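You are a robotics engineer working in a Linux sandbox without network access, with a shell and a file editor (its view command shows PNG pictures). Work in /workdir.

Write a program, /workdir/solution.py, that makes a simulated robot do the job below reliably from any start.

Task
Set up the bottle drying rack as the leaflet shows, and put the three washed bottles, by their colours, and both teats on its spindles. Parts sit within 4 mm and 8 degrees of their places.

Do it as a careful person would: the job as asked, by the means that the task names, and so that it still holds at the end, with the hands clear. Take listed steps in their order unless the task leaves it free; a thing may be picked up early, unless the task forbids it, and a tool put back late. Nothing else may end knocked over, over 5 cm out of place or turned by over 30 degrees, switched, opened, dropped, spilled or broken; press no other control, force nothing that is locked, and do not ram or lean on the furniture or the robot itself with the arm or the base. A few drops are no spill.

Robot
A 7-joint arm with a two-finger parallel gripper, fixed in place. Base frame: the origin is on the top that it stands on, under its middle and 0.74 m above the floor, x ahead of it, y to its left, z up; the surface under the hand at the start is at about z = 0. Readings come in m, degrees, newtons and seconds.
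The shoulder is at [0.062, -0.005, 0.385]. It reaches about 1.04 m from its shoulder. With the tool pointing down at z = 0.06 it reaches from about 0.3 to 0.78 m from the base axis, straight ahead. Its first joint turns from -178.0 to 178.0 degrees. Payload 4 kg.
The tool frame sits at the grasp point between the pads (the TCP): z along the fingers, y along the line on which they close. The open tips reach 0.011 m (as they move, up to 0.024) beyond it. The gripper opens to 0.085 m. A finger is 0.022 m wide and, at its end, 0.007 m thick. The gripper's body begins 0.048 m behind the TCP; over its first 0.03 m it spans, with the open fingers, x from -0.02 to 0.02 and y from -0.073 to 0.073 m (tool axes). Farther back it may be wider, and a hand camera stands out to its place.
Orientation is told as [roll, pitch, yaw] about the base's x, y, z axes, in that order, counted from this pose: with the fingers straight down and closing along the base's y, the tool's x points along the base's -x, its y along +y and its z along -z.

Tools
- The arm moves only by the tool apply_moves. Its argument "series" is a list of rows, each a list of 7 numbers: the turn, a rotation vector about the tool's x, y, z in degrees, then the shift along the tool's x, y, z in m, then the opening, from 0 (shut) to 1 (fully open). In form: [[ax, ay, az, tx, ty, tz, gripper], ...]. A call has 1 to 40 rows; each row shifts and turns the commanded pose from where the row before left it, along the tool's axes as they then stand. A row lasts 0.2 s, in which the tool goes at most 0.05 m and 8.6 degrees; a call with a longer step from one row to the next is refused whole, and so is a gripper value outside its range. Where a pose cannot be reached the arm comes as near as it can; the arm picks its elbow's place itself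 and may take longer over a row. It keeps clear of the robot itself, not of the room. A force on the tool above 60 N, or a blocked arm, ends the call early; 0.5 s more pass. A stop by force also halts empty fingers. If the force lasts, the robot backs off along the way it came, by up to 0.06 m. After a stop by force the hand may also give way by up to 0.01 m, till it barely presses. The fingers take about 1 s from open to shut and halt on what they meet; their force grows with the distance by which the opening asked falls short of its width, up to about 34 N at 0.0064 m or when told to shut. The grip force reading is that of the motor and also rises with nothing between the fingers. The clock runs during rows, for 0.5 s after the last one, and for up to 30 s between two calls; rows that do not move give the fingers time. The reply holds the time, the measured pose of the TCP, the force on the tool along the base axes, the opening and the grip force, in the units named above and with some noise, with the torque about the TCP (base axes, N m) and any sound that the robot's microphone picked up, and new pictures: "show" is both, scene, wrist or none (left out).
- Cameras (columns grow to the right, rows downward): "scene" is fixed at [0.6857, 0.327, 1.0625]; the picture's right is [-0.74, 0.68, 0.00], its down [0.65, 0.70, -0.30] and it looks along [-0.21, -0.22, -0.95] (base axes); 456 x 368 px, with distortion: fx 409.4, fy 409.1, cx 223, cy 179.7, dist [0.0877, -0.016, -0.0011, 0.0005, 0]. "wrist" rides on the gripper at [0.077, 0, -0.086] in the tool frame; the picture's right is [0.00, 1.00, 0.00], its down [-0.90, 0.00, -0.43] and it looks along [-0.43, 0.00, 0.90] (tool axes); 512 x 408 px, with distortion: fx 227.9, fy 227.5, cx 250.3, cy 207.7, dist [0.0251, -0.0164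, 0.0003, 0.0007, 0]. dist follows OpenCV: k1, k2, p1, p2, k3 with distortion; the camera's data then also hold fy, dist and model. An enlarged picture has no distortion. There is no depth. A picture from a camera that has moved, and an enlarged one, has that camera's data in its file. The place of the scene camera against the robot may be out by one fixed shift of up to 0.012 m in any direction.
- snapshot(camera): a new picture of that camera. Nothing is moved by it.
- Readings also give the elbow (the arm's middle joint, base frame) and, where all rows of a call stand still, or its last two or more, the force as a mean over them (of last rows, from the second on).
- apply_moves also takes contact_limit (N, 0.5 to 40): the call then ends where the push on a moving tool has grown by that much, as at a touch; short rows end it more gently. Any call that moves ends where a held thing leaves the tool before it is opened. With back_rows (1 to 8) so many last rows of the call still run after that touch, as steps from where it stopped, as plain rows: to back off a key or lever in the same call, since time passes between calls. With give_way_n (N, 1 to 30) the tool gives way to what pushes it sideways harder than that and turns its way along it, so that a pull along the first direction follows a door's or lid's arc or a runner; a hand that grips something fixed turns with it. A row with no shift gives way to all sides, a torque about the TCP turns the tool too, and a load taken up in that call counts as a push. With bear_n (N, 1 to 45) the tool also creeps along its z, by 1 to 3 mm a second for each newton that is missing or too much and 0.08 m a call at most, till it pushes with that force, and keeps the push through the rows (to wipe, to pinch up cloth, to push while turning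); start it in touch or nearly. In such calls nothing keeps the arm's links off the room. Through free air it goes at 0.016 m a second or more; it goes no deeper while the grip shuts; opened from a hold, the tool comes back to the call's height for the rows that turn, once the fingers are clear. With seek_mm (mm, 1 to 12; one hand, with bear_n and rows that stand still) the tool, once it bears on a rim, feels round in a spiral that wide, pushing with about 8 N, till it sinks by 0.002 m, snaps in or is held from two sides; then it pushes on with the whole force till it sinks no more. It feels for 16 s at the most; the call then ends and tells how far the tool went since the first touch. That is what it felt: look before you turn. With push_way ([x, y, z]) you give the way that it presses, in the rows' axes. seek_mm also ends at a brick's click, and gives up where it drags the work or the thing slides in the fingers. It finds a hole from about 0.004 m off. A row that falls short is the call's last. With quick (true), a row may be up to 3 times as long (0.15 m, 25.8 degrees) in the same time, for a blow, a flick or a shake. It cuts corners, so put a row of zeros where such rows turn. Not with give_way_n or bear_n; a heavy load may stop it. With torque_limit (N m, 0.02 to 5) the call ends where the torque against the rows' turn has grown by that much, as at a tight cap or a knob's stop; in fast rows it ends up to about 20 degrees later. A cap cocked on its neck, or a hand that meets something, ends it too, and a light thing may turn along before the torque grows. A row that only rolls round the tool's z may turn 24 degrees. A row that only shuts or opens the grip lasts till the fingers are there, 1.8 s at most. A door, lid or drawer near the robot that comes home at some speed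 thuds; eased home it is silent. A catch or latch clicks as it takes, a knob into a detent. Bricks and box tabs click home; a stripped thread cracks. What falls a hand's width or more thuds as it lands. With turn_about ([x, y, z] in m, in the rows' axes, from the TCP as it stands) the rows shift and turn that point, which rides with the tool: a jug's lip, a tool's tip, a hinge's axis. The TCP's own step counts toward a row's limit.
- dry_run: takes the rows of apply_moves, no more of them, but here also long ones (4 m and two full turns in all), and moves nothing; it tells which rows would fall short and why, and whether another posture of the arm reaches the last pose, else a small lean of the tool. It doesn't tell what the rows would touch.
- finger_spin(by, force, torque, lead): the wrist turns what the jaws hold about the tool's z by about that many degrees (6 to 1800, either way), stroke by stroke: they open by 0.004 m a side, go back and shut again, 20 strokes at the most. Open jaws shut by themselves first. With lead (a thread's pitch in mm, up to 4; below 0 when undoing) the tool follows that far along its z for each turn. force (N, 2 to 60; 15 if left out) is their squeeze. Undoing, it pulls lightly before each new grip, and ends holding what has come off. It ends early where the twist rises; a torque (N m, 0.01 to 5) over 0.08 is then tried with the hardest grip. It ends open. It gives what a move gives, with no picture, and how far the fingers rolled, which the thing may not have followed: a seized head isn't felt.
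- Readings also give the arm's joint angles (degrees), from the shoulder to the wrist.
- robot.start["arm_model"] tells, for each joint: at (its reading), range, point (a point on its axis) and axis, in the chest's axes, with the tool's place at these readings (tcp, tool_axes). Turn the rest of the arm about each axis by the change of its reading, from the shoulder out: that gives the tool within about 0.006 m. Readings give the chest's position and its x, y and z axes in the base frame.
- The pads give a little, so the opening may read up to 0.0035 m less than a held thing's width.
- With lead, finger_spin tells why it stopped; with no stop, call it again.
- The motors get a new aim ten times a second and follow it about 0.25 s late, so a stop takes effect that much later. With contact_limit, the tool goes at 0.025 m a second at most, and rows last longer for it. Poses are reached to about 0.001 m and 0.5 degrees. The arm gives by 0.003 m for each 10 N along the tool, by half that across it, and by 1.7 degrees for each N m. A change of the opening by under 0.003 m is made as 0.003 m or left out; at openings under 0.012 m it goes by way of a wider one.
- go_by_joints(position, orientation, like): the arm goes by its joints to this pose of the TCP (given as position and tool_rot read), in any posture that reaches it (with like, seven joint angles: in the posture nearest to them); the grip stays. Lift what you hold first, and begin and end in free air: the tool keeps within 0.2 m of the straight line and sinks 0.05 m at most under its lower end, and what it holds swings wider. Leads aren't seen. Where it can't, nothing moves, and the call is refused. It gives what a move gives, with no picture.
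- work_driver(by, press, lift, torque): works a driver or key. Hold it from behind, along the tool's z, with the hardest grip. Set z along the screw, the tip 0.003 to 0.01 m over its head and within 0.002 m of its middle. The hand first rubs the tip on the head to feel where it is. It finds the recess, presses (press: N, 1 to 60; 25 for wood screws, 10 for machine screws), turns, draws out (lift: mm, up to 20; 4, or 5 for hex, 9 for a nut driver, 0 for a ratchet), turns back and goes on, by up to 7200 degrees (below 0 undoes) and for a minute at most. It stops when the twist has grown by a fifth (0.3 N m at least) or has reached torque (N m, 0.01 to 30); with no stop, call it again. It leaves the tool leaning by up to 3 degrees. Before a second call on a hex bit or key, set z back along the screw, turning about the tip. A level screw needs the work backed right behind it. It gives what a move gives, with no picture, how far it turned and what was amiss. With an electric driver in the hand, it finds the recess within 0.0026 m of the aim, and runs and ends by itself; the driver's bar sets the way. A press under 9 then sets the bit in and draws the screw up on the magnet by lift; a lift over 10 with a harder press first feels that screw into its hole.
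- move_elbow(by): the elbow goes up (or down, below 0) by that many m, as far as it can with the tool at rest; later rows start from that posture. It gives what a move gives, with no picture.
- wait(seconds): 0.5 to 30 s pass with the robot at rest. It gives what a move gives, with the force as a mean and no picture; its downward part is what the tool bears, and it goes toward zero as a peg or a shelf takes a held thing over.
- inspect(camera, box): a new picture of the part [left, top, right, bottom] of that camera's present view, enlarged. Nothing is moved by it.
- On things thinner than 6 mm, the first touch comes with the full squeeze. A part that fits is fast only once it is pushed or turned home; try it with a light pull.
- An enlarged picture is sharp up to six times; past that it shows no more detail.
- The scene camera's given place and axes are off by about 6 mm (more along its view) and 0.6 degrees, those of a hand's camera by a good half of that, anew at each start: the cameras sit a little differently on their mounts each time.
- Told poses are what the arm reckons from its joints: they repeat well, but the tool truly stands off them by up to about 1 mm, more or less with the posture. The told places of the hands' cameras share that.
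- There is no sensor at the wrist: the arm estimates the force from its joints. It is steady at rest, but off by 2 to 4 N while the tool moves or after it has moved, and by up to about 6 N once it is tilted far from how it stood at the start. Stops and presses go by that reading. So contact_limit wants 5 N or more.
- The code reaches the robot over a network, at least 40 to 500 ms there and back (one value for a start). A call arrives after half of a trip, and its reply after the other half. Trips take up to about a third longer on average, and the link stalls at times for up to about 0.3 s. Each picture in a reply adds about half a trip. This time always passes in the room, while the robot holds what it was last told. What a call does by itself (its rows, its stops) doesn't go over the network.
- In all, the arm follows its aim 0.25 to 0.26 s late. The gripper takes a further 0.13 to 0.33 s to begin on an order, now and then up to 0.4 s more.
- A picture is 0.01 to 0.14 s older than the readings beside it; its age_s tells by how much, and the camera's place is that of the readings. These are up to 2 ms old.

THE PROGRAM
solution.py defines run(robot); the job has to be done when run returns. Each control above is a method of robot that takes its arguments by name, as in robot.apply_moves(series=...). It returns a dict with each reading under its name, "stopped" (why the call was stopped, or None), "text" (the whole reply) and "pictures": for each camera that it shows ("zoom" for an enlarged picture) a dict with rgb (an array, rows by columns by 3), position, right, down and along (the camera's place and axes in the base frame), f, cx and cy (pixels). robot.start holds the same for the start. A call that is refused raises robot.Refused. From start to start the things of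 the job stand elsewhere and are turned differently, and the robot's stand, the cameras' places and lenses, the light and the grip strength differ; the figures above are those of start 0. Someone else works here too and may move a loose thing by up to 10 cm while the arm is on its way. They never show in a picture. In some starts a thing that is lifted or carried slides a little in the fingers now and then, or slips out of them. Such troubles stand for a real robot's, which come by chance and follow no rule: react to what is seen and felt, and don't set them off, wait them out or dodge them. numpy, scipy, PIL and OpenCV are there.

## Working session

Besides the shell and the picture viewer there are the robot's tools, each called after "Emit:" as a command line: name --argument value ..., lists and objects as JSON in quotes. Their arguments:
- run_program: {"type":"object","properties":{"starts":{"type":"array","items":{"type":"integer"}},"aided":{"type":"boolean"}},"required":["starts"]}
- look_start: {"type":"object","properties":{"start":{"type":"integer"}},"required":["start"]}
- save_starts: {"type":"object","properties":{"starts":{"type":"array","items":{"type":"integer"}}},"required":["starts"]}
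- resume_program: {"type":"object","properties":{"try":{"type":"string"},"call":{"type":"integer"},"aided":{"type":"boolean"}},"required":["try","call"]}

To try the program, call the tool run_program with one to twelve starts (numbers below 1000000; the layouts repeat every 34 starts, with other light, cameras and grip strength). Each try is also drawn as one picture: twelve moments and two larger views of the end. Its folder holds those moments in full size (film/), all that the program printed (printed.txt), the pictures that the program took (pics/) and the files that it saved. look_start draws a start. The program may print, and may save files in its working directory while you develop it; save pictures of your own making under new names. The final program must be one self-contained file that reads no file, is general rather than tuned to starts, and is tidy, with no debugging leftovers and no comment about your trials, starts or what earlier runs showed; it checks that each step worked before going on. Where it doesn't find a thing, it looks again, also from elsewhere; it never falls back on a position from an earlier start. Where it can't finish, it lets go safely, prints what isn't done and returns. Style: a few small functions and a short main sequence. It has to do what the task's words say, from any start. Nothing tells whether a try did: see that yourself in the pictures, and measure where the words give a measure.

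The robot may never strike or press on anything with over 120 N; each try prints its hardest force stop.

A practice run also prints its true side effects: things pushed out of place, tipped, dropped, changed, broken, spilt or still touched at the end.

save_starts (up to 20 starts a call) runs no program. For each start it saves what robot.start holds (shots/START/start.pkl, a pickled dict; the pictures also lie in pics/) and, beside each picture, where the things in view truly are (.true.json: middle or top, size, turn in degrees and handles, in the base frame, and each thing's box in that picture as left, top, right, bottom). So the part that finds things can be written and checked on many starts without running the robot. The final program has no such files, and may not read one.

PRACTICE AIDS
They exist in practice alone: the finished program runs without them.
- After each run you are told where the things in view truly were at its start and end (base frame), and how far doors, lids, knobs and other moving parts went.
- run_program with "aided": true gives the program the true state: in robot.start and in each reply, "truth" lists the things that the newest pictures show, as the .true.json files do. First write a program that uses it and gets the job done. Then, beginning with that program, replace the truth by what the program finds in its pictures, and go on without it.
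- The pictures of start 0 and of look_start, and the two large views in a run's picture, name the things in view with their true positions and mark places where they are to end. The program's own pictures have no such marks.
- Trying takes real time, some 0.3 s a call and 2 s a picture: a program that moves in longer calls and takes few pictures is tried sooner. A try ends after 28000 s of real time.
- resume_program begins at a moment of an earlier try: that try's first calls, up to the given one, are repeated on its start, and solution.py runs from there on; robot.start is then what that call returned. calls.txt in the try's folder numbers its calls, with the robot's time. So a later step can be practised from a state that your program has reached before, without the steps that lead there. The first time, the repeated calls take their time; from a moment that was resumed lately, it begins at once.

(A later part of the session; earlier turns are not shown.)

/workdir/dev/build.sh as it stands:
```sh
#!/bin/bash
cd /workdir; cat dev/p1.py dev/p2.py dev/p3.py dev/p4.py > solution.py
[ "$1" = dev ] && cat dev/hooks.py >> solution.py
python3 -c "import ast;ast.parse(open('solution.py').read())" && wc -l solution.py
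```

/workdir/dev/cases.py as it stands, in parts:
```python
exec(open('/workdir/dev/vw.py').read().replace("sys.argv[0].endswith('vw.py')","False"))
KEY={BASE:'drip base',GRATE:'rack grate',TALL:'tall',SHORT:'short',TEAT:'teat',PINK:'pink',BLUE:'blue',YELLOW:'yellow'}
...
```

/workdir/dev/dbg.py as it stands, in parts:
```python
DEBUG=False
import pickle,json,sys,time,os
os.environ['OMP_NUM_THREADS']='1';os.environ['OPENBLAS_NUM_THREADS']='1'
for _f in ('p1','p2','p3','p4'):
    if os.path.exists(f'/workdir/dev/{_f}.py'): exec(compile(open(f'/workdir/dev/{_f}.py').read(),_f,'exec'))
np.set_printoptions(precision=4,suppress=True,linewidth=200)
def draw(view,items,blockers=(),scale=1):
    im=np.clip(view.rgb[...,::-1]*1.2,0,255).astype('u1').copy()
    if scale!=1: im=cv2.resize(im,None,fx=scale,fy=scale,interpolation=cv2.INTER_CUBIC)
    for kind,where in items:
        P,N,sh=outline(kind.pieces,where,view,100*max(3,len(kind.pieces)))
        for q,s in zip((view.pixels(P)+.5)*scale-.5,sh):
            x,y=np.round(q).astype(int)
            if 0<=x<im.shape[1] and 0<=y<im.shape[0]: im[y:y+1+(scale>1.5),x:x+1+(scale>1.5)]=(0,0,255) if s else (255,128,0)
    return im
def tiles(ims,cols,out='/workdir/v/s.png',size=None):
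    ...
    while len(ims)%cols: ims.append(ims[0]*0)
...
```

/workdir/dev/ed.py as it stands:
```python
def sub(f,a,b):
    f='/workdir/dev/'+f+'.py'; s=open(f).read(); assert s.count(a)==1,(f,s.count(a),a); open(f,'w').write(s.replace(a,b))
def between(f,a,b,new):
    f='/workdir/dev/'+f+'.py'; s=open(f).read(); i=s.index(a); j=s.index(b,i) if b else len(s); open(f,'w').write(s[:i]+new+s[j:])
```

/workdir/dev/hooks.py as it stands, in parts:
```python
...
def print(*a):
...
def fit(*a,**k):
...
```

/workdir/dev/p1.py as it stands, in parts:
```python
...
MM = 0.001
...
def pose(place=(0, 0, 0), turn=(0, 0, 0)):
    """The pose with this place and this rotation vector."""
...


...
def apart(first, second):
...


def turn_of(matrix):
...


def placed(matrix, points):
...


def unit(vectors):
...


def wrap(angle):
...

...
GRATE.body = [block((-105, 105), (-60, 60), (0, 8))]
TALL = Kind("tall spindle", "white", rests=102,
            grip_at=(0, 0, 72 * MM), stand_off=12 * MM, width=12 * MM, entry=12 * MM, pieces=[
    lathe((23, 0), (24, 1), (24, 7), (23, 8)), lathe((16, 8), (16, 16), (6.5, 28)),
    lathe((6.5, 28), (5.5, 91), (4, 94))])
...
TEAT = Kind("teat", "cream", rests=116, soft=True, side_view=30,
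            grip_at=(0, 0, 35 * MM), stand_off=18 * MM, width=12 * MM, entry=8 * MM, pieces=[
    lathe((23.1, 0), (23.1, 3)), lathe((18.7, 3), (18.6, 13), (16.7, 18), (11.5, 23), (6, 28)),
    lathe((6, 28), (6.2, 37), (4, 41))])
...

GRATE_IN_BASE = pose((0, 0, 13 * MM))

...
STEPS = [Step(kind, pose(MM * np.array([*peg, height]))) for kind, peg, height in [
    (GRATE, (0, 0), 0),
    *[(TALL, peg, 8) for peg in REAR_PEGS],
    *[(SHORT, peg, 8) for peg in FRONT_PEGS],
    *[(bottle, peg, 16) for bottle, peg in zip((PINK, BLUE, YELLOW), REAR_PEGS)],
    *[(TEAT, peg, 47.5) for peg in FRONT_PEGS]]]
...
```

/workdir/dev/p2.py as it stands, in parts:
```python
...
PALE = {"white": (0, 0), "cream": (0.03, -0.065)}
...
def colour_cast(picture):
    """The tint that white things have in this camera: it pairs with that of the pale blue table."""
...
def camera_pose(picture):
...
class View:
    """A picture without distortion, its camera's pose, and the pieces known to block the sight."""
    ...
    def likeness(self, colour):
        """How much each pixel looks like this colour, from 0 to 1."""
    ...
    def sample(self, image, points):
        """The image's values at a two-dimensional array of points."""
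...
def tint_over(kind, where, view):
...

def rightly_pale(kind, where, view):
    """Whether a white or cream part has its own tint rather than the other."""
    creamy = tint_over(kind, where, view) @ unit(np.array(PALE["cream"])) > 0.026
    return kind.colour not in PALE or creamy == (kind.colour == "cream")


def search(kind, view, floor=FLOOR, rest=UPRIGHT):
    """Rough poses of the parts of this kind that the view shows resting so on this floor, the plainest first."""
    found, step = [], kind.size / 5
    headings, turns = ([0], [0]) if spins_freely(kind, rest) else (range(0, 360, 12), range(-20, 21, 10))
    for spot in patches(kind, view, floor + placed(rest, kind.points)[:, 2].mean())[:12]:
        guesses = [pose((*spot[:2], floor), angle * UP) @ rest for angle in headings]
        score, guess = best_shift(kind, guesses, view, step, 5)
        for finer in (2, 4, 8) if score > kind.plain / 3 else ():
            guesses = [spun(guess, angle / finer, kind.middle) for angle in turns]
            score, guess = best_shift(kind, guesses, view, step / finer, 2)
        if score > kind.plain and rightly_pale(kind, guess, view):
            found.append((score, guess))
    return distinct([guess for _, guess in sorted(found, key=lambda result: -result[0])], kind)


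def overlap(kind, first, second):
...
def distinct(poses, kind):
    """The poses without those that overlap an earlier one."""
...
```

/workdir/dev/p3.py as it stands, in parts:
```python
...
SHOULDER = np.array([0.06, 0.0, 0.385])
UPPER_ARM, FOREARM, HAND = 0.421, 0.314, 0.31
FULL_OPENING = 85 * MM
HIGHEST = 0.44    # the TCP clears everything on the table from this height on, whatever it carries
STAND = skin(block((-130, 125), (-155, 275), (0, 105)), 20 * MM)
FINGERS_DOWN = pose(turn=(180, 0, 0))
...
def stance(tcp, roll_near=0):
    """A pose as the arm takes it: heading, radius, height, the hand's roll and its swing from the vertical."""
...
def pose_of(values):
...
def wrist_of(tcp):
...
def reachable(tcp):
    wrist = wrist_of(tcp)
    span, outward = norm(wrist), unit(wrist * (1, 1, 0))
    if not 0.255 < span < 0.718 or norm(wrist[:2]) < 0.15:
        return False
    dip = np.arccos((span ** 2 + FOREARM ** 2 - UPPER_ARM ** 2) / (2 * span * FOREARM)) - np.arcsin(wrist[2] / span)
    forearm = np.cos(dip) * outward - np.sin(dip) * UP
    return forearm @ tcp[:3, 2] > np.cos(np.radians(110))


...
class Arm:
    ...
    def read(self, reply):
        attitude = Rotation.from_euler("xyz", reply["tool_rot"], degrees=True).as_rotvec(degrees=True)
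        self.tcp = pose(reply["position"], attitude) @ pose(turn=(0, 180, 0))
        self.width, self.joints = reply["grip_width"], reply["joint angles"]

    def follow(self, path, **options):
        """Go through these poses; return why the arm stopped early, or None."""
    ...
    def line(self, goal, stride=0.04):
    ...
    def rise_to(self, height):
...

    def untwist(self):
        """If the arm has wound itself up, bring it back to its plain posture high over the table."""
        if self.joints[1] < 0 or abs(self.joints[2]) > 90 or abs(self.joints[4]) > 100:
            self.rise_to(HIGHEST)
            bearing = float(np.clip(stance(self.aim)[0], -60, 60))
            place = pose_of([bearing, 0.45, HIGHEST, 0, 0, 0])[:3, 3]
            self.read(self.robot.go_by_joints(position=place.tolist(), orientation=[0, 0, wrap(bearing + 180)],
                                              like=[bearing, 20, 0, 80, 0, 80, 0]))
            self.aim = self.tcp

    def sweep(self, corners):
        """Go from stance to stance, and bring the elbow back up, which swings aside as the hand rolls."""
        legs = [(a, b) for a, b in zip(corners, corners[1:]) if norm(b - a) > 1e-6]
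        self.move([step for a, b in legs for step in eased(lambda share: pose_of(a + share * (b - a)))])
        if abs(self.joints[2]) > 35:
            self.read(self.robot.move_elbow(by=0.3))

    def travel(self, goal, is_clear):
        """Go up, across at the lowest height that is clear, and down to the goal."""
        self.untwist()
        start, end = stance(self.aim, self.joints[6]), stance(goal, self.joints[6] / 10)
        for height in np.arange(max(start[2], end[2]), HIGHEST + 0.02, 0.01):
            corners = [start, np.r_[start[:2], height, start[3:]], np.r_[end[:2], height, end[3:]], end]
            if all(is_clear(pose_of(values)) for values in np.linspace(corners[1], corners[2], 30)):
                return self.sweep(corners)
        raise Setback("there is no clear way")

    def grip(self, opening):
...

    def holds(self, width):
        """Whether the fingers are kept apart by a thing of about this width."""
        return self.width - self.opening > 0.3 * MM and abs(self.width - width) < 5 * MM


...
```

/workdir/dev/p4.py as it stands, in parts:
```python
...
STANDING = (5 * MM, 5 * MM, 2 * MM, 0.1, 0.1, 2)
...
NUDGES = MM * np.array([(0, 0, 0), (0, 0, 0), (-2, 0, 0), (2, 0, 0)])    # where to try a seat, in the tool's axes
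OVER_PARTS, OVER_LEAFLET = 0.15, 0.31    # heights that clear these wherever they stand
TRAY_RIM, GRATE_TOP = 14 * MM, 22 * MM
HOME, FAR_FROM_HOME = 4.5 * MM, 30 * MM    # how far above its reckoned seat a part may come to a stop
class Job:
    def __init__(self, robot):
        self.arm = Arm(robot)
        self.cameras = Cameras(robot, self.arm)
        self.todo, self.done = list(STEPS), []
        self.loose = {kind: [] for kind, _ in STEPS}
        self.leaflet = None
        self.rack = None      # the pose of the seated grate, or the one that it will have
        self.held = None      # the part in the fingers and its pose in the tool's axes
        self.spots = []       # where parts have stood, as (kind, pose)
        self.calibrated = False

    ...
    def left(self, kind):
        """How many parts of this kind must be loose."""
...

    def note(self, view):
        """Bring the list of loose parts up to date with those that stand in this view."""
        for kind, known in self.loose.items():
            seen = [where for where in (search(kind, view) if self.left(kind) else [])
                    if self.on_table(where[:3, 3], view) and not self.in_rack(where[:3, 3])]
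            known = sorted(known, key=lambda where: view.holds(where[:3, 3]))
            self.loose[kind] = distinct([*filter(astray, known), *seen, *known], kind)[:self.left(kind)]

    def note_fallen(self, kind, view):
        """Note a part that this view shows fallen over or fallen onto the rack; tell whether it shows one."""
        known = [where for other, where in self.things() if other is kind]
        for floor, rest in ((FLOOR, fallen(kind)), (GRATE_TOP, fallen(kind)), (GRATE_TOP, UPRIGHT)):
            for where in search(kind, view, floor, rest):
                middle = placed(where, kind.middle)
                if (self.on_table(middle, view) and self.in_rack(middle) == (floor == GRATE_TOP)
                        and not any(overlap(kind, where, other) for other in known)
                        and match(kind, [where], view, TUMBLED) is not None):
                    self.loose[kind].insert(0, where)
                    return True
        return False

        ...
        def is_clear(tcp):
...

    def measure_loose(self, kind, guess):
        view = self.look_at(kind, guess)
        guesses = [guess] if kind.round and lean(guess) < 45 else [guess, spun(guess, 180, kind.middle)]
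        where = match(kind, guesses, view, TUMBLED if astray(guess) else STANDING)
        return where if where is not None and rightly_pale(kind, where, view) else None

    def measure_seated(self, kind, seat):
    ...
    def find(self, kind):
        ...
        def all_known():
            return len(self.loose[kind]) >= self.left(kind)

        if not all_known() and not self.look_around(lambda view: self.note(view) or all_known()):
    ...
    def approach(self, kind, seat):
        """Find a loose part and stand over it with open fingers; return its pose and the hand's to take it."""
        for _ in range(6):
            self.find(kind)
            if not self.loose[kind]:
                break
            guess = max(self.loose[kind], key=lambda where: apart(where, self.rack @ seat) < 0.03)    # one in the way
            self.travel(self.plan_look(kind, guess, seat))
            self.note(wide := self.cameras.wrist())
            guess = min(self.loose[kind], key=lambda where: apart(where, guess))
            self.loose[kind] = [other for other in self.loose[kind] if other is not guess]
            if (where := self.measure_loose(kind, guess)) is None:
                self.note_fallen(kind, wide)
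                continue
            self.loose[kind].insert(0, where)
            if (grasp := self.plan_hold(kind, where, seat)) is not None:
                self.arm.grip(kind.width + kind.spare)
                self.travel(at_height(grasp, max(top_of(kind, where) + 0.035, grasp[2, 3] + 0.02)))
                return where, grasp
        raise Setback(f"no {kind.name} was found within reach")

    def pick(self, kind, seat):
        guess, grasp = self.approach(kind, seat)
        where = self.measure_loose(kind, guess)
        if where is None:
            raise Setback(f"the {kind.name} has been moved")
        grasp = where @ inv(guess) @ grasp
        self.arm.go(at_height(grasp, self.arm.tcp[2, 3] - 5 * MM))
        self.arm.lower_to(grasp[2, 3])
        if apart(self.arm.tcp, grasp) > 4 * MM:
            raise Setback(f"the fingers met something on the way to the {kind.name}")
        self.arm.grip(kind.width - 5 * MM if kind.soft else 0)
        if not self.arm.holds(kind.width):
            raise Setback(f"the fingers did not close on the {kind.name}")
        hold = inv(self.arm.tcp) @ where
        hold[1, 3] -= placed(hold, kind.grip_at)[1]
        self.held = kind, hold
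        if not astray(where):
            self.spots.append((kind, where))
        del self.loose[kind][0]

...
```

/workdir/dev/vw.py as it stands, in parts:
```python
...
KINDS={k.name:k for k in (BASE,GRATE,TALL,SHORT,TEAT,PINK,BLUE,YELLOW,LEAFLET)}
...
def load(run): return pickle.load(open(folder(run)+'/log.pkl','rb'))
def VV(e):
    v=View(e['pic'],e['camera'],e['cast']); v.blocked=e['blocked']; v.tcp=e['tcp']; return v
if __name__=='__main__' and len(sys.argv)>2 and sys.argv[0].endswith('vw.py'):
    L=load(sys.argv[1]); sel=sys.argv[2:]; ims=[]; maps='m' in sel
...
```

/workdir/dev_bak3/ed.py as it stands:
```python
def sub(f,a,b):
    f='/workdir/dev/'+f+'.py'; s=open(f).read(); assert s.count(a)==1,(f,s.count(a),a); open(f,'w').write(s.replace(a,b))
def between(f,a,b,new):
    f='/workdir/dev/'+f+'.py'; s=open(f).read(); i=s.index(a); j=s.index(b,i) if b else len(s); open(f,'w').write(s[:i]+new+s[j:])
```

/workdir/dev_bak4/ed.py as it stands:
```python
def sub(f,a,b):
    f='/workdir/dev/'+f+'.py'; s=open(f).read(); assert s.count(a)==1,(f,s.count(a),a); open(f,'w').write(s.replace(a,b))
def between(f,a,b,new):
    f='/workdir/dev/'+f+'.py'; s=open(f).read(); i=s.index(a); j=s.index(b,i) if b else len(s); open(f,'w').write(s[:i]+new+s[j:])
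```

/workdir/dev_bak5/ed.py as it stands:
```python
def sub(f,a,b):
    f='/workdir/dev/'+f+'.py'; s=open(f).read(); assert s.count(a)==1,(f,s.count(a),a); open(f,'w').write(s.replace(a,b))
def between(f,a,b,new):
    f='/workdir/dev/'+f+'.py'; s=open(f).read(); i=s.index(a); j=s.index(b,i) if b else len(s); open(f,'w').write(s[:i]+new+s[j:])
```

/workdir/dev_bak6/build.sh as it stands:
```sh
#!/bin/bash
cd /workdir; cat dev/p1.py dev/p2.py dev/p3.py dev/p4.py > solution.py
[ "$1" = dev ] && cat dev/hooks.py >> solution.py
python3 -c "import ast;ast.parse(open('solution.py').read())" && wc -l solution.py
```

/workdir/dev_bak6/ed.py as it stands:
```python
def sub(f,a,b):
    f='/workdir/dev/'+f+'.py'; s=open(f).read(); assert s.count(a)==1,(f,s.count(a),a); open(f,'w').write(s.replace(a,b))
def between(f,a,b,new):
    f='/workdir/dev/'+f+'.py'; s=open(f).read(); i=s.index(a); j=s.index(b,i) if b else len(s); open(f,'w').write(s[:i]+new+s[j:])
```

```bash
cd /workdir && cat dev/vw.py | head -30; cat > /tmp/tint.py <<'E'
import sys,glob
exec(open('/workdir/dev/vw.py').read().replace("sys.argv[0].endswith('vw.py')","False"))
for f in sorted(glob.glob('/workdir/runs/03[268]_*/log.pkl')):
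    L=pickle.load(open(f,'rb')); out={}
    for e in L:
        if e['who']=='measure_loose' and e['kind'] in('teat','tall spindle') and e['sup']>.8:
            v=VV(e); k=KINDS[e['kind']]; t=tint_over(k,e['W'],v)
            out.setdefault(e['kind'],[]).append(int(1e3*t@unit(np.array(PALE['cream']))))
    print(f[14:26],'tall',out.get('tall spindle',[])[:6],'teat',out.get('teat',[])[:8])
E
python3 /tmp/tint.py
```

```text
exec(open('/workdir/dev/dbg.py').read())
import glob
KINDS={k.name:k for k in (BASE,GRATE,TALL,SHORT,TEAT,PINK,BLUE,YELLOW,LEAFLET)}
def folder(run):
    a,_,b=str(run).partition('.'); return glob.glob(f'/workdir/runs/{int(a):03d}_'+(f'start{b}' if b else '*'))[0]
def load(run): return pickle.load(open(folder(run)+'/log.pkl','rb'))
def VV(e):
    v=View(e['pic'],e['camera'],e['cast']); v.blocked=e['blocked']; v.tcp=e['tcp']; return v
if __name__=='__main__' and len(sys.argv)>2 and sys.argv[0].endswith('vw.py'):
    L=load(sys.argv[1]); sel=sys.argv[2:]; ims=[]; maps='m' in sel
    for e in L:
        if str(e['n']) in sel or e['who'] in sel:
            v=VV(e); k=KINDS[e['kind']]; im=draw(v,[(k,e['W'])],scale=2); cv2.putText(im,f"{e['n']} {e['who']} {e['sup']:.2f}",(10,40),0,1.2,(0,255,255),2); ims.append(im)
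            if maps: ims.append((v.likeness(k.colour)*255).astype('u1'))
    c=2 if len(ims)<3 else 3 if len(ims)<7 else 4
    tiles(ims[:12],c,size={2:(640,512),3:(512,410),4:(420,336)}[c])
def pic_of(run,name):
    f=glob.glob(folder(run)+f'/pics/{name}*.png')[0]; d=json.load(open(f[:-4]+'.json')); d['rgb']=cv2.imread(f)[...,::-1]; return d
032_start14/ tall [10, 11, 9, 11, -4, -4] teat [64, 68, 59, 58]
032_start18/ tall [-6, -6, -5, -5, -3, -2] teat [61, 61, 58, 60]
032_start19/ tall [-16, -18, -17, -18, -3, -4] teat [63, 63, 63, 64]
032_start20/ tall [0, 0, -6, -5, -4, -3] teat [60, 66, 64, 67]
032_start21/ tall [-1, 0, -10, -11, -5, -7] teat [62, 64, 63, 68]
032_start22/ tall [-14, -11, -16, -25, -32, -41] teat [67, 61, 65, 69]
032_start23/ tall [-5, -5, -5, -4, 2, 3] teat [65, 70, 63, 65]
032_start3/l tall [4, -6, -2, -4, 0, 0] teat [68, 62, 65, 62, 64]
036_start103 tall [-3, 1, -25, -34, 7, 1] teat [62, 61, 69, 73]
036_start104 tall [0, 0, -7, -7, -11, -12] teat [67, 69, 68, 71]
036_start106 tall [-1, -14] teat []
036_start107 tall [-10, -16, -16, -15, -7, -10] teat [61, 58, 65, 64]
036_start109 tall [-17, -19, -7, -4, -4, -6] teat [61, 60, 64, 64]
036_start110 tall [1, 2, -5, -6, -4, -4] teat [64, 65, 61, 63, 65]
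036_start111 tall [-7, -9, -7, -7, -6, -6] teat [63, 60, 61, 60]
036_start113 tall [-6, -5, -8, -6, -10, -8] teat [55, 55, 54, 55]
036_start115 tall [0, 3, -6, -5, -4, -5] teat [64, 72, 65, 72]
036_start119 tall [-7, -7, -8, -8, -8, -9] teat [59, 62, 59, 62]
036_start126 tall [-2, -2, -2, -2, -5, -4] teat [64, 64, 61, 62]
036_start127 tall [-1, 0, -3, -5, -6, -6] teat [61, 64, 63, 75, 59, 59]
038_start106 tall [-1, -9, -2, 0, -3, -1] teat [66, 59, 34, 13, 36, 12, 36, 15]
038_start128 tall [-7, -11, 0, -1, -2, -2] teat [64, 64, 64, 64, 52, 45]
038_start130 tall [-9, -9, -6, -5, -6, -5] teat [64, 64, 62, 62]
038_start131 tall [-16, -20, 4, 6, -19, -21] teat [63, 60, 64, 64, 64, 64, 63, 63]
038_start132 tall [-16, -17, -7, -6, -3, -5] teat [61, 65, 64, 62, 62]
038_start133 tall [-5, -5, -11, -11, -7, -9] teat [57, 57, 55, 57]
038_start134 tall [2, 4, 6, 9, -6, -7] teat [58, 57, 60, 60, 60]
038_start135 tall [-7, -7, -10, -11, -7, -7] teat [61, 61, 66, 64]
```

```bash
cd /workdir && python3 dev/vm.py 38.106:231,298,301 m && python3 - <<'E'
import sys
exec(open('/workdir/dev/vw.py').read().replace("sys.argv[0].endswith('vw.py')","False"))
for r,ns in (('38.106',(231,298,301)),('32.22',range(0,120))):
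  for e in load(r):
    if e['n'] in ns and e['who']=='measure_loose' and e['kind'] in('teat','tall spindle'):
        v=VV(e); k=KINDS[e['kind']]; print(r,e['n'],e['cast'].round(3),np.percentile(v.sample(v.rgb,placed(e['W'],k.cloud)[None])[0],(10,50,90),axis=0).round().tolist())
E
```

```text
38.106 231 [ 0.016 -0.04 ] [[125.0, 121.0, 107.0], [150.0, 145.0, 132.0], [173.0, 167.0, 151.0]]
38.106 298 [ 0.016 -0.04 ] [[134.0, 130.0, 117.0], [149.0, 145.0, 133.0], [170.0, 165.0, 156.0]]
38.106 301 [ 0.016 -0.04 ] [[131.0, 129.0, 119.0], [148.0, 145.0, 134.0], [169.0, 165.0, 156.0]]
32.22 35 [ 0.032 -0.042] [[124.0, 119.0, 113.0], [147.0, 144.0, 141.0], [163.0, 159.0, 156.0]]
32.22 38 [ 0.032 -0.042] [[123.0, 117.0, 110.0], [141.0, 137.0, 132.0], [155.0, 152.0, 149.0]]
32.22 57 [ 0.032 -0.042] [[100.0, 97.0, 91.0], [128.0, 126.0, 122.0], [151.0, 148.0, 150.0]]
32.22 60 [ 0.032 -0.042] [[100.0, 99.0, 93.0], [129.0, 126.0, 124.0], [152.0, 151.0, 151.0]]
32.22 79 [ 0.032 -0.042] [[117.0, 117.0, 115.0], [144.0, 142.0, 138.0], [157.0, 157.0, 159.0]]
32.22 82 [ 0.032 -0.042] [[117.0, 113.0, 111.0], [139.0, 137.0, 134.0], [154.0, 155.0, 156.0]]
```

View /workdir/v/s.png

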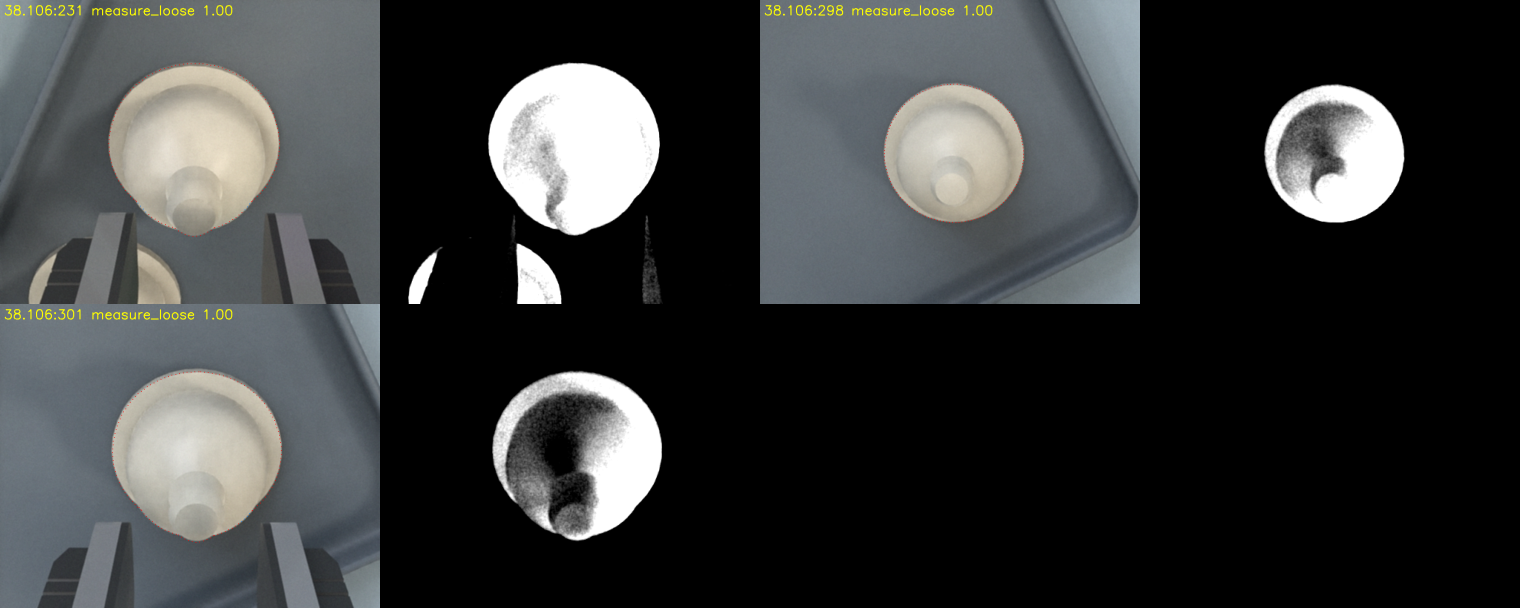

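```bash
cd /workdir && cat > /tmp/rival.py <<'E'
import sys,glob
exec(open('/workdir/dev/vw.py').read().replace("sys.argv[0].endswith('vw.py')","False"))
from multiprocessing import Pool
def one(f):
    L=pickle.load(open(f,'rb')); out={}
    for e in L:
        if e['who']=='measure_loose' and e['kind'] in('teat','tall spindle') and e['sup']>.5 and len(out.get(e['kind'],[]))<6:
            v=VV(e); k=KINDS[e['kind']]; o=TALL if k is TEAT else TEAT
            a=fit(o,e['W'],v,STANDING)[1]
            v.maps[o.colour]=v.likeness(k.colour); b=fit(o,e['W'],v,STANDING)[1]
            out.setdefault(e['kind'],[]).append('%d/%d/%d'%(100*e['sup'],100*a,100*b))
    return f[14:26]+' tall '+' '.join(out.get('tall spindle',[])[:4])+' | teat '+' '.join(out.get('teat',[])[:4])
with Pool(4) as p:
    for s in p.map(one,sorted(glob.glob('/workdir/runs/03[68]_*/log.pkl'))): print(s)
E
python3 /tmp/rival.py
```

```text
036_start103 tall 95/65/84 100/55/90 86/46/85 93/36/85 | teat 100/54/55 100/59/54 100/75/41 100/54/55
036_start104 tall 98/59/89 99/62/89 97/53/89 98/57/87 | teat 100/76/73 100/72/54 100/75/77 100/67/59
036_start106 tall 95/66/89 90/57/86 | teat 
036_start107 tall 90/56/83 93/51/85 87/49/84 83/48/86 | teat 100/78/53 99/58/60 100/76/50 100/60/57
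036_start109 tall 96/46/73 96/42/75 92/54/89 92/44/82 | teat 100/74/39 99/59/55 99/68/54 99/51/47
036_start110 tall 98/82/89 100/84/89 99/39/89 99/49/90 | teat 100/75/39 99/61/58 100/76/41 100/79/79
036_start111 tall 95/72/87 83/72/89 97/60/88 89/67/87 | teat 100/76/44 100/61/56 100/76/43 97/57/49
036_start113 tall 100/31/89 100/40/89 99/63/89 86/61/89 | teat 100/76/74 100/56/50 100/76/75 100/61/52
036_start115 tall 98/39/89 98/43/88 88/50/89 86/59/88 | teat 100/77/77 100/59/55 100/77/78 100/59/57
036_start119 tall 98/56/89 96/65/90 100/42/89 95/54/89 | teat 100/76/42 100/57/47 100/71/40 96/51/47
036_start126 tall 96/46/78 97/51/88 97/50/88 97/55/90 | teat 100/76/43 100/57/53 100/76/43 98/56/49
036_start127 tall 96/79/88 99/83/89 98/50/89 96/72/88 | teat 100/77/42 100/57/49 100/77/43 100/57/58
038_start106 tall 95/63/89 87/58/87 97/49/89 91/43/87 | teat 100/67/50 100/63/59 100/62/50 99/61/54
038_start128 tall 98/65/83 94/55/88 99/50/89 100/45/89 | teat 100/76/50 99/60/53 100/75/50 96/56/52
038_start130 tall 100/45/89 99/36/89 99/42/89 88/45/89 | teat 100/78/53 100/62/56 100/76/50 100/55/53
038_start131 tall 100/36/83 100/33/90 98/57/89 99/60/89 | teat 100/60/48 100/62/44 100/68/41 98/58/55
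038_start132 tall 98/35/90 98/34/87 98/51/89 88/51/89 | teat 100/76/56 100/61/56 100/76/43 100/75/54
038_start133 tall 97/54/85 99/52/68 95/67/83 98/62/87 | teat 100/78/76 100/65/56 100/77/77 100/58/54
038_start134 tall 97/66/89 98/72/87 99/59/89 100/74/90 | teat 100/77/77 100/60/38 99/56/50 100/74/41
038_start135 tall 89/54/82 80/50/78 96/50/86 91/48/90 | teat 100/68/40 100/61/47 100/75/40 99/64/52
```

```bash
cd /workdir && python3 - <<'E'
import sys; sys.path.insert(0,'dev')
from ed import *
between('p2','def rightly_pale(','def search(','''def rightly_pale(kind, where, view):
    """Whether a white or cream part can have this tint; daylight may bleach the cream."""
    creaminess = tint_over(kind, where, view) @ unit(np.array(PALE["cream"]))
    return {"white": creaminess < 0.026, "cream": creaminess > 0.014}.get(kind.colour, True)


''')
sub('p4',"""        return where if where is not None and rightly_pale(kind, where, view) else None
""","""        if where is not None and kind in LOOKALIKE:
            own, other = (fit(model, where, view, STANDING)[1] for model in (kind, LOOKALIKE[kind]))
            return where if own > other else None
        return where
""")
sub('p1','GRATE_IN_BASE = pose','LOOKALIKE = {TALL: TEAT, TEAT: TALL}\nGRATE_IN_BASE = pose')
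sub('p3','self.width, self.joints = reply["grip_width"], reply["joint angles"]','self.width, self.squeeze, self.joints = reply["grip_width"], reply["gripper_force"], reply["joint angles"]')
sub('p3','''    def holds(self, width):''','''    def pinch(self, width):
        """Close on a soft thing of this width, firmly enough to carry it but without squashing it out of round."""
        opening = width - 5 * MM
        self.grip(opening)
        for _ in range(3):
            if not 6.5 < self.squeeze < 13.5:
                opening += np.sign(self.squeeze - 10) * 0.5 * MM
                self.grip(width + 4 * MM)
                self.grip(opening)

    def holds(self, width):''')
sub('p4','''        self.arm.grip(kind.width - 5 * MM if kind.soft else 0)
''','''        if kind.soft:
            self.arm.pinch(kind.width)
        else:
            self.arm.grip(0)
''')
between('p3','    def untwist(self):','    def sweep(','''    def untwist(self):
        """If the arm has wound itself up, bring it back to its plain posture high over the table."""
        _, shoulder, upper_arm, _, forearm, wrist, _ = self.joints
        if shoulder < 0 or abs(upper_arm) > 90 or abs(forearm) > 150 or wrist < -25:
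            bearing = float(np.clip(stance(self.aim)[0], -60, 60))
            place = pose_of([bearing, 0.45, HIGHEST, 0, 0, 0])[:3, 3]
            self.rise_to(OVER_LEAFLET)
            self.follow(self.line(pose(place, turn_of(self.aim))))
            self.read(self.robot.go_by_joints(position=place.tolist(), orientation=[0, 0, wrap(bearing + 180)],
                                              like=[bearing, 20, 0, 80, 0, 80, 0]))
            self.aim = self.tcp

''')
sub('p3','HIGHEST = 0.44    # the TCP clears everything on the table from this height on, whatever it carries\n','OVER_PARTS, OVER_LEAFLET, HIGHEST = 0.15, 0.31, 0.44    # heights that clear the parts, the leaflet, and all with a load\n')
sub('p4','OVER_PARTS, OVER_LEAFLET = 0.15, 0.31    # heights that clear these wherever they stand\n','')
sub('p3','''            if all(is_clear(pose_of(values)) for values in np.linspace(corners[1], corners[2], 30)):
''','''            crossing = map(pose_of, np.linspace(corners[1], corners[2], 30))
            if all(norm(wrist_of(tcp)) > FOLDED and is_clear(tcp) for tcp in crossing):
''')
sub('p3','UPPER_ARM, FOREARM, HAND = 0.421, 0.314, 0.31\n','UPPER_ARM, FOREARM, HAND = 0.421, 0.314, 0.31\nFOLDED, STRETCHED = 0.255, 0.718    # the wrist\'s least and greatest distance from the shoulder\n')
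sub('p3','0.255 < span < 0.718','FOLDED < span < STRETCHED')
E
cat > /tmp/srch.py <<'E'
import pickle,json,glob
exec(''.join(open(f'/workdir/dev/p{i}.py').read() for i in (1,2,3,4)))
from multiprocessing import Pool
def one(d):
    S=pickle.load(open(d+'/start.pkl','rb')); p=S['pictures']['scene']; v=View(p,camera_pose(p),colour_cast(p))
    T=json.load(open(glob.glob(d+'/pics/*scene*.true.json')[0])); T=T['things'] if isinstance(T,dict) else T
    out=''
    for k,n in((TEAT,'teat'),(TALL,'tall')):
        C=np.array([t['centre'][:2] for t in T if n in t['name']]).reshape(-1,2)
        out+=f" {n}{len(C)}:"+''.join('+' if len(C) and norm(C-w[:2,3],axis=1).min()<.03 else 'x' for w in search(k,v))
    return d.split('/')[-1]+out
with Pool(4) as p: print(' | '.join(p.map(one,sorted(glob.glob('/workdir/shots/*')))))
E
python3 /tmp/srch.py
```

```text
0 teat2:++ tall3:+++xx | 1 teat2:++ tall3:+++xxx | 10 teat2:++ tall3:x+++xxx | 11 teat2:++ tall3:+++ | 12 teat2:++x tall3:++x+ | 13 teat2:++ tall3:+++ | 14 teat2:++ tall3:+++xxx | 15 teat2:++ tall3:+++x | 16 teat2:++ tall3:+++x | 17 teat2:++ tall3:+++xx | 18 teat2:++ tall3:+++ | 19 teat2:++x tall3:+++x | 2 teat2:++ tall3:+++ | 20 teat2:++ tall3:+++x | 21 teat2:++ tall3:+++x | 22 teat2:++ tall3:+++xx | 23 teat2:++ tall3:+++x | 24 teat2:++xx tall3:+++x | 25 teat2:++ tall3:+x++ | 26 teat2:++xx tall3:x++ | 27 teat2:++xx tall3:+++xx | 28 teat2:++ tall3:+++ | 29 teat2:++ tall3:+++xx | 3 teat2:++xx tall3:+x++x | 30 teat2:++ tall3:++ | 31 teat2:++ tall3:+x++x | 32 teat2:++x tall3:+++ | 33 teat2:++ tall3:+++ | 4 teat2:++ tall3:+++xx | 40 teat2:++ tall3:x+++ | 41 teat2:++ tall3:+++ | 5 teat2:++ tall3:+++ | 500 teat2:++x tall3:+++x | 58 teat2:++ tall3:+++ | 6 teat2:++ tall3:+++x | 7 teat2:++ tall3:+++ | 77 teat2:++ tall3:+++ | 8 teat2:++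 tall3:+++xx | 9 teat2:++ tall3:+++ | 92 teat2:++ tall3:++x
```

```bash
cd /workdir && python3 - <<'E'
import sys; sys.path.insert(0,'dev')
from ed import *
sub('p4','''        self.leaflet = None
        self.rack''','''        self.phantoms = {kind: [] for kind, _ in STEPS}    # where a close look showed no such part
        self.leaflet = None
        self.rack''')
sub('p4','''    def note(self, view):''','''    def doubts(self, kind, where):
        return sum(overlap(kind, where, place) for place in self.phantoms[kind])

    def note(self, view):''')
sub('p4','''            self.loose[kind] = distinct([*filter(astray, known), *seen, *known], kind)[:self.left(kind)]
''','''            ranked = sorted([*filter(astray, known), *seen, *known], key=lambda where: self.doubts(kind, where))
            self.loose[kind] = distinct(ranked, kind)[:self.left(kind)]
''')
sub('p4','''                        and not any(overlap(kind, where, other) for other in known)
''','''                        and not any(overlap(kind, where, other) for other in known) and self.doubts(kind, where) < 2
''')
sub('p4','''            return len(self.loose[kind]) >= self.left(kind)
''','''            return sum(not self.doubts(kind, where) for where in self.loose[kind]) >= self.left(kind)
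''')
sub('p4','''            guess = min(self.loose[kind], key=lambda where: apart(where, guess))
            self.loose[kind] = [other for other in self.loose[kind] if other is not guess]
            if (where := self.measure_loose(kind, guess)) is None:
                self.note_fallen(kind, wide)
''','''            nearest = min(self.loose[kind], key=lambda where: apart(where, guess))
            self.loose[kind] = [other for other in self.loose[kind] if other is not nearest]
            if (where := self.measure_loose(kind, nearest)) is None:
                self.phantoms[kind].append(guess)
                self.note_fallen(kind, wide)
''')
E
bash dev/build.sh dev; sed -n '/def note_fallen/,/def note_base/p;/def find/,/def pick/p' dev/p4.py
```

```text
1270 solution.py
    def note_fallen(self, kind, view):
        """Note a part that this view shows fallen over or fallen onto the rack; tell whether it shows one."""
        known = [where for other, where in self.things() if other is kind]
        for floor, rest in ((FLOOR, fallen(kind)), (GRATE_TOP, fallen(kind)), (GRATE_TOP, UPRIGHT)):
            for where in search(kind, view, floor, rest):
                middle = placed(where, kind.middle)
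                if (self.on_table(middle, view) and self.in_rack(middle) == (floor == GRATE_TOP)
                        and not any(overlap(kind, where, other) for other in known) and self.doubts(kind, where) < 2
                        and match(kind, [where], view, TUMBLED) is not None):
                    self.loose[kind].insert(0, where)
                    return True
        return False

    def note_base(self, view):
    def find(self, kind):
        """Look for the loose parts of this kind that are not known: for standing ones first, then for a fallen one."""
        def all_known():
            return sum(not self.doubts(kind, where) for where in self.loose[kind]) >= self.left(kind)

        if not all_known() and not self.look_around(lambda view: self.note(view) or all_known()):
            self.look_around(lambda view: self.note_fallen(kind, view))

    def approach(self, kind, seat):
        """Find a loose part and stand over it with open fingers; return its pose and the hand's to take it."""
        for _ in range(6):
            self.find(kind)
            if not self.loose[kind]:
                break
            guess = max(self.loose[kind], key=lambda where: apart(where, self.rack @ seat) < 0.03)    # one in the way
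            self.travel(self.plan_look(kind, guess, seat))
            self.note(wide := self.cameras.wrist())
            nearest = min(self.loose[kind], key=lambda where: apart(where, guess))
            self.loose[kind] = [other for other in self.loose[kind] if other is not nearest]
            if (where := self.measure_loose(kind, nearest)) is None:
                self.phantoms[kind].append(guess)
                self.note_fallen(kind, wide)
                continue
            self.loose[kind].insert(0, where)
            if (grasp := self.plan_hold(kind, where, seat)) is not None:
                self.arm.grip(kind.width + kind.spare)
                self.travel(at_height(grasp, max(top_of(kind, where) + 0.035, grasp[2, 3] + 0.02)))
                return where, grasp
        raise Setback(f"no {kind.name} was found within reach")

    def pick(self, kind, seat):
```

Emit:
run_program --starts '[106,127,128,131,132,112]' --aided true

```text
start 106: the program ran to its end; ended at 557 s after 295 calls; force stops 0; side effects: none; picture: runs/039_start106/film.png
truly, at the start (base frame, m): white drip base middle [0.407, -0.258, 0.013], turned 0.0 degrees; green rack grate middle [0.089, -0.26, 0.022], turned 90.0 degrees; tall white spindle middle [0.584, -0.336, 0.051], turned 0.0 degrees; tall white spindle middle [0.584, -0.26, 0.051], turned 0.0 degrees; tall white spindle middle [0.584, -0.184, 0.051], turned 0.0 degrees; short purple spindle middle [0.205, -0.346, 0.028], turned 0.0 degrees; short purple spindle middle [0.205, -0.292, 0.028], turned 0.0 degrees; washed pink bottle middle [0.775, -0.375, 0.054], turned 115.0 degrees; washed blue bottle middle [0.677, -0.184, 0.058], turned 0.0 degrees; washed yellow bottle middle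 [0.677, -0.336, 0.058], turned 0.0 degrees; washed silicone teat middle [0.205, -0.236, 0.025], turned 0.0 degrees; washed silicone teat middle [0.205, -0.176, 0.025], turned 0.0 degrees; washed bottle tray middle [0.632, -0.26, 0.007], turned 0.0 degrees; bottle rack leaflet middle [0.465, 0.014, 0.133], turned 7.0 degrees; grate tray middle [0.133, -0.26, 0.007], turned 0.0 degrees
truly, at the end (base frame, m): white drip base middle [0.409, -0.256, 0.013], turned 0.0 degrees; green rack grate middle [0.41, -0.245, 0.031], turned 0.0 degrees; tall white spindle middle [0.336, -0.218, 0.068], turned 29.0 degrees; tall white spindle middle [0.484, -0.218, 0.068], turned 61.0 degrees; tall white spindle middle [0.41, -0.218, 0.068], turned -112.0 degrees; short purple spindle middle [0.348, -0.278, 0.045], turned -53.0 degrees; short purple spindle middle [0.472, -0.278, 0.045], turned 13.0 degrees; washed pink bottle middle [0.336, -0.216, 0.083], turned 156.0 degrees; washed blue bottle middle [0.41, -0.216, 0.083], turned -15.0 degrees; washed yellow bottle middle [0.483, -0.216, 0.083], turned 16.0 degrees; washed silicone teat middle [0.348, -0.277, 0.081], turned 7.0 degrees; washed silicone teat middle [0.472, -0.278, 0.081], turned -15.0 degrees; bottle rack leaflet middle [0.465, 0.014, 0.133], turned 7.0 degrees; washed bottle tray middle [0.632, -0.26, 0.007], turned 0.0 degrees; grate tray middle [0.133, -0.26, 0.007], turned 0.0 degrees
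[295] The rack is set up, with the bottles and teats on it.
[295] elbow minx 107 minz 523 side -170..223
[295] end t 554.8 press None done 11 jams short10@113 teat9@237 teat5@267

start 127: the program ran to its end; ended at 618 s after 355 calls; force stops 0; side effects: none; picture: runs/039_start127/film.png
truly, at the start (base frame, m): white drip base middle [0.44, -0.26, 0.013], turned 0.0 degrees; green rack grate middle [0.139, -0.26, 0.022], turned 90.0 degrees; tall white spindle middle [0.634, -0.336, 0.051], turned 0.0 degrees; tall white spindle middle [0.634, -0.26, 0.051], turned 0.0 degrees; tall white spindle middle [0.71, -0.17, 0.051], turned -8.0 degrees; short purple spindle middle [0.255, -0.346, 0.028], turned 0.0 degrees; short purple spindle middle [0.255, -0.292, 0.028], turned 0.0 degrees; washed pink bottle middle [0.727, -0.26, 0.058], turned 0.0 degrees; washed blue bottle middle [0.824, -0.184, 0.054], turned 99.0 degrees; washed yellow bottle middle [0.823, -0.359, 0.054], turned -167.0 degrees; washed silicone teat middle [0.255, -0.236, 0.025], turned 0.0 degrees; washed silicone teat middle [0.255, -0.176, 0.025], turned 0.0 degrees; grate tray middle [0.183, -0.26, 0.007], turned 0.0 degrees
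truly, at the end (base frame, m): white drip base middle [0.437, -0.262, 0.013], turned 0.0 degrees; green rack grate middle [0.436, -0.253, 0.031], turned 0.0 degrees; tall white spindle middle [0.362, -0.226, 0.068], turned -3.0 degrees; tall white spindle middle [0.436, -0.227, 0.068], turned 50.0 degrees; tall white spindle middle [0.51, -0.227, 0.068], turned -81.0 degrees; short purple spindle middle [0.498, -0.287, 0.045], turned 0.0 degrees; short purple spindle middle [0.374, -0.286, 0.045], turned -58.0 degrees; washed pink bottle middle [0.361, -0.227, 0.083], turned -30.0 degrees; washed blue bottle middle [0.435, -0.228, 0.083], turned 84.0 degrees; washed yellow bottle middle [0.509, -0.228, 0.083], turned -166.0 degrees; washed silicone teat middle [0.497, -0.286, 0.081], turned -25.0 degrees; washed silicone teat middle [0.373, -0.285, 0.081], turned -121.0 degrees; washed bottle tray middle [0.682, -0.26, 0.007], turned 0.0 degrees; grate tray middle [0.183, -0.26, 0.007], turned 0.0 degrees; bottle rack leaflet middle [0.473, 0.081, 0.133], turned 1.0 degrees
[248] t=445.4 STOP stopped in row 5: the held thing left the tool; the commanded pose is now the measured one [ 252.4 -236.   195.5]
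[248] Setback: stopped in row 5: the held thing left the tool; the commanded pose is now the measured one
[355] The rack is set up, with the bottles and teats on it.
[355] elbow minx 133 minz 505 side -155..123
[355] end t 617.2 press None done 11 jams tall12@95 teat9@284

start 128: the program ran to its end; ended at 555 s after 313 calls; force stops 0; side effects: none; picture: runs/039_start128/film.png
truly, at the start (base frame, m): white drip base middle [0.442, -0.333, 0.013], turned 3.0 degrees; green rack grate middle [0.139, -0.36, 0.022], turned 90.0 degrees; tall white spindle middle [0.634, -0.436, 0.051], turned 0.0 degrees; tall white spindle middle [0.695, -0.357, 0.051], turned 73.0 degrees; tall white spindle middle [0.634, -0.284, 0.051], turned 0.0 degrees; short purple spindle middle [0.255, -0.446, 0.028], turned 0.0 degrees; short purple spindle middle [0.255, -0.392, 0.028], turned 0.0 degrees; washed pink bottle middle [0.812, -0.371, 0.054], turned 32.0 degrees; washed blue bottle middle [0.713, -0.277, 0.058], turned -160.0 degrees; washed yellow bottle middle [0.727, -0.436, 0.058], turned 0.0 degrees; washed silicone teat middle [0.255, -0.336, 0.025], turned 0.0 degrees; washed silicone teat middle [0.255, -0.276, 0.025], turned 0.0 degrees; grate tray middle [0.183, -0.36, 0.007], turned 0.0 degrees
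truly, at the end (base frame, m): white drip base middle [0.442, -0.332, 0.013], turned 3.0 degrees; green rack grate middle [0.443, -0.322, 0.031], turned 3.0 degrees; tall white spindle middle [0.368, -0.299, 0.068], turned 53.0 degrees; tall white spindle middle [0.516, -0.291, 0.068], turned -171.0 degrees; tall white spindle middle [0.442, -0.295, 0.068], turned 110.0 degrees; short purple spindle middle [0.507, -0.352, 0.045], turned 5.0 degrees; washed pink bottle middle [0.368, -0.3, 0.083], turned 123.0 degrees; washed blue bottle middle [0.443, -0.296, 0.083], turned -156.0 degrees; washed yellow bottle middle [0.517, -0.29, 0.083], turned 2.0 degrees; washed silicone teat middle [0.383, -0.358, 0.081], turned -27.0 degrees; washed silicone teat middle [0.508, -0.352, 0.081], turned -9.0 degrees; bottle rack leaflet middle [0.456, -0.08, 0.133], turned -10.0 degrees; washed bottle tray middle [0.682, -0.36, 0.007], turned 0.0 degrees; grate tray middle [0.183, -0.36, 0.007], turned 0.0 degrees
[313] The rack is set up, with the bottles and teats on it.
[313] elbow minx 152 minz 497 side -132..117
[313] end t 553.4 press None done 11 jams short9@133 teat8@275

start 131: the program ran to its end; ended at 598 s after 319 calls; force stops 0; side effects: none; picture: runs/039_start131/film.png
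truly, at the start (base frame, m): white drip base middle [0.403, -0.273, 0.013], turned -3.0 degrees; green rack grate middle [0.089, -0.31, 0.022], turned 90.0 degrees; tall white spindle middle [0.584, -0.386, 0.051], turned 0.0 degrees; tall white spindle middle [0.609, -0.294, 0.051], turned -82.0 degrees; tall white spindle middle [0.632, -0.222, 0.051], turned 1.0 degrees; short purple spindle middle [0.205, -0.396, 0.028], turned 0.0 degrees; short purple spindle middle [0.205, -0.342, 0.028], turned 0.0 degrees; washed pink bottle middle [0.677, -0.31, 0.058], turned 0.0 degrees; washed blue bottle middle [0.77, -0.231, 0.054], turned 19.0 degrees; washed yellow bottle middle [0.754, -0.414, 0.054], turned -21.0 degrees; washed silicone teat middle [0.205, -0.286, 0.025], turned 0.0 degrees; washed silicone teat middle [0.205, -0.226, 0.025], turned 0.0 degrees; grate tray middle [0.133, -0.31, 0.007], turned 0.0 degrees
truly, at the end (base frame, m): white drip base middle [0.405, -0.278, 0.013], turned -5.0 degrees; green rack grate middle [0.406, -0.269, 0.031], turned -5.0 degrees; tall white spindle middle [0.335, -0.236, 0.068], turned -7.0 degrees; tall white spindle middle [0.408, -0.243, 0.068], turned 5.0 degrees; tall white spindle middle [0.482, -0.249, 0.068], turned -62.0 degrees; short purple spindle middle [0.465, -0.307, 0.045], turned 11.0 degrees; washed pink bottle middle [0.335, -0.239, 0.083], turned -51.0 degrees; washed blue bottle middle [0.409, -0.244, 0.083], turned 16.0 degrees; washed yellow bottle middle [0.483, -0.251, 0.083], turned -12.0 degrees; washed silicone teat middle [0.342, -0.297, 0.081], turned -17.0 degrees; washed silicone teat middle [0.465, -0.308, 0.081], turned -34.0 degrees; bottle rack leaflet middle [0.345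, -0.023, 0.133], turned 2.0 degrees; washed bottle tray middle [0.632, -0.31, 0.007], turned 0.0 degrees; grate tray middle [0.133, -0.31, 0.007], turned 0.0 degrees
[319] The rack is set up, with the bottles and teats on it.
[319] elbow minx 116 minz 511 side -164..154
[319] end t 596.3 press None done 11 jams tall11@99 short10@144 blue9@190 teat6@254

start 132: the program ran to its end; ended at 551 s after 334 calls; force stops 0; side effects: none; picture: runs/039_start132/film.png
truly, at the start (base frame, m): white drip base middle [0.483, 0.015, 0.013], turned 45.0 degrees; green rack grate middle [0.282, -0.227, 0.022], turned 135.0 degrees; tall white spindle middle [0.686, 0.069, 0.051], turned 45.0 degrees; tall white spindle middle [0.632, 0.123, 0.051], turned 45.0 degrees; tall white spindle middle [0.578, 0.177, 0.051], turned 45.0 degrees; short purple spindle middle [0.425, -0.206, 0.028], turned 45.0 degrees; short purple spindle middle [0.387, -0.168, 0.028], turned 45.0 degrees; washed pink bottle middle [0.698, 0.189, 0.058], turned 45.0 degrees; washed blue bottle middle [0.742, 0.333, 0.054], turned -19.0 degrees; washed yellow bottle middle [0.846, 0.18, 0.054], turned 154.0 degrees; washed silicone teat middle [0.347, -0.128, 0.025], turned 45.0 degrees; washed silicone teat middle [0.305, -0.086, 0.025], turned 45.0 degrees; bottle rack leaflet middle [0.338, 0.223, 0.133], turned 34.0 degrees
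truly, at the end (base frame, m): white drip base middle [0.482, 0.015, 0.013], turned 45.0 degrees; green rack grate middle [0.474, 0.022, 0.031], turned 45.0 degrees; tall white spindle middle [0.403, -0.012, 0.068], turned 30.0 degrees; tall white spindle middle [0.455, 0.041, 0.068], turned 90.0 degrees; tall white spindle middle [0.507, 0.093, 0.068], turned 106.0 degrees; short purple spindle middle [0.454, -0.046, 0.045], turned 0.0 degrees; short purple spindle middle [0.541, 0.043, 0.045], turned 62.0 degrees; washed pink bottle middle [0.402, -0.014, 0.083], turned 31.0 degrees; washed blue bottle middle [0.454, 0.039, 0.083], turned -46.0 degrees; washed yellow bottle middle [0.507, 0.093, 0.083], turned 155.0 degrees; washed silicone teat middle [0.54, 0.043, 0.081], turned 33.0 degrees; washed silicone teat middle [0.452, -0.046, 0.081], turned 150.0 degrees; bottle rack leaflet middle [0.338, 0.223, 0.133], turned 34.0 degrees; washed bottle tray middle [0.666, 0.157, 0.007], turned 45.0 degrees; grate tray middle [0.313, -0.196, 0.007], turned 45.0 degrees
[48] untwist from (152.8, -34.1, 140.7, 70.4, -10.9, 94.7, 110.9)
[49] Setback: the arm fell short
[334] The rack is set up, with the bottles and teats on it.
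[334] elbow minx 51 minz 526 side -282..172
[334] end t 550.0 press None done 11 jams teat10@296

start 112: the program ran to its end; ended at 493 s after 289 calls; force stops 0; side effects: none; picture: runs/039_start112/film.png
truly, at the start (base frame, m): white drip base middle [0.292, 0.398, 0.013], turned 95.0 degrees; green rack grate middle [0.31, 0.089, 0.022], turned 180.0 degrees; tall white spindle middle [0.423, 0.599, 0.051], turned 91.0 degrees; tall white spindle middle [0.347, 0.598, 0.051], turned 91.0 degrees; tall white spindle middle [0.271, 0.597, 0.051], turned 91.0 degrees; short purple spindle middle [0.396, 0.205, 0.028], turned 90.0 degrees; short purple spindle middle [0.342, 0.205, 0.028], turned 90.0 degrees; washed pink bottle middle [0.35, 0.678, 0.058], turned 25.0 degrees; washed blue bottle middle [0.27, 0.69, 0.058], turned 91.0 degrees; washed yellow bottle middle [0.422, 0.692, 0.058], turned 91.0 degrees; washed silicone teat middle [0.286, 0.205, 0.025], turned 90.0 degrees; washed silicone teat middle [0.226, 0.205, 0.025], turned 90.0 degrees; grate tray middle [0.31, 0.133, 0.007], turned 90.0 degrees; bottle rack leaflet middle [0.009, 0.467, 0.133], turned 86.0 degrees
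truly, at the end (base frame, m): white drip base middle [0.292, 0.398, 0.013], turned 94.0 degrees; green rack grate middle [0.281, 0.398, 0.031], turned 94.0 degrees; tall white spindle middle [0.248, 0.47, 0.068], turned 140.0 degrees; tall white spindle middle [0.259, 0.322, 0.068], turned -146.0 degrees; tall white spindle middle [0.254, 0.395, 0.068], turned 125.0 degrees; short purple spindle middle [0.309, 0.462, 0.045], turned 109.0 degrees; short purple spindle middle [0.318, 0.339, 0.045], turned 80.0 degrees; washed pink bottle middle [0.26, 0.321, 0.083], turned 159.0 degrees; washed blue bottle middle [0.254, 0.395, 0.083], turned 81.0 degrees; washed yellow bottle middle [0.247, 0.468, 0.083], turned 96.0 degrees; washed silicone teat middle [0.318, 0.338, 0.081], turned 80.0 degrees; washed silicone teat middle [0.308, 0.462, 0.081], turned 94.0 degrees; bottle rack leaflet middle [0.009, 0.467, 0.133], turned 86.0 degrees; washed bottle tray middle [0.347, 0.646, 0.007], turned 91.0 degrees; grate tray middle [0.31, 0.133, 0.007], turned 90.0 degrees
[289] The rack is set up, with the bottles and teats on it.
[289] elbow minx 54 minz 506 side -168..167
[289] end t 491.8 press None done 11 jams
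```

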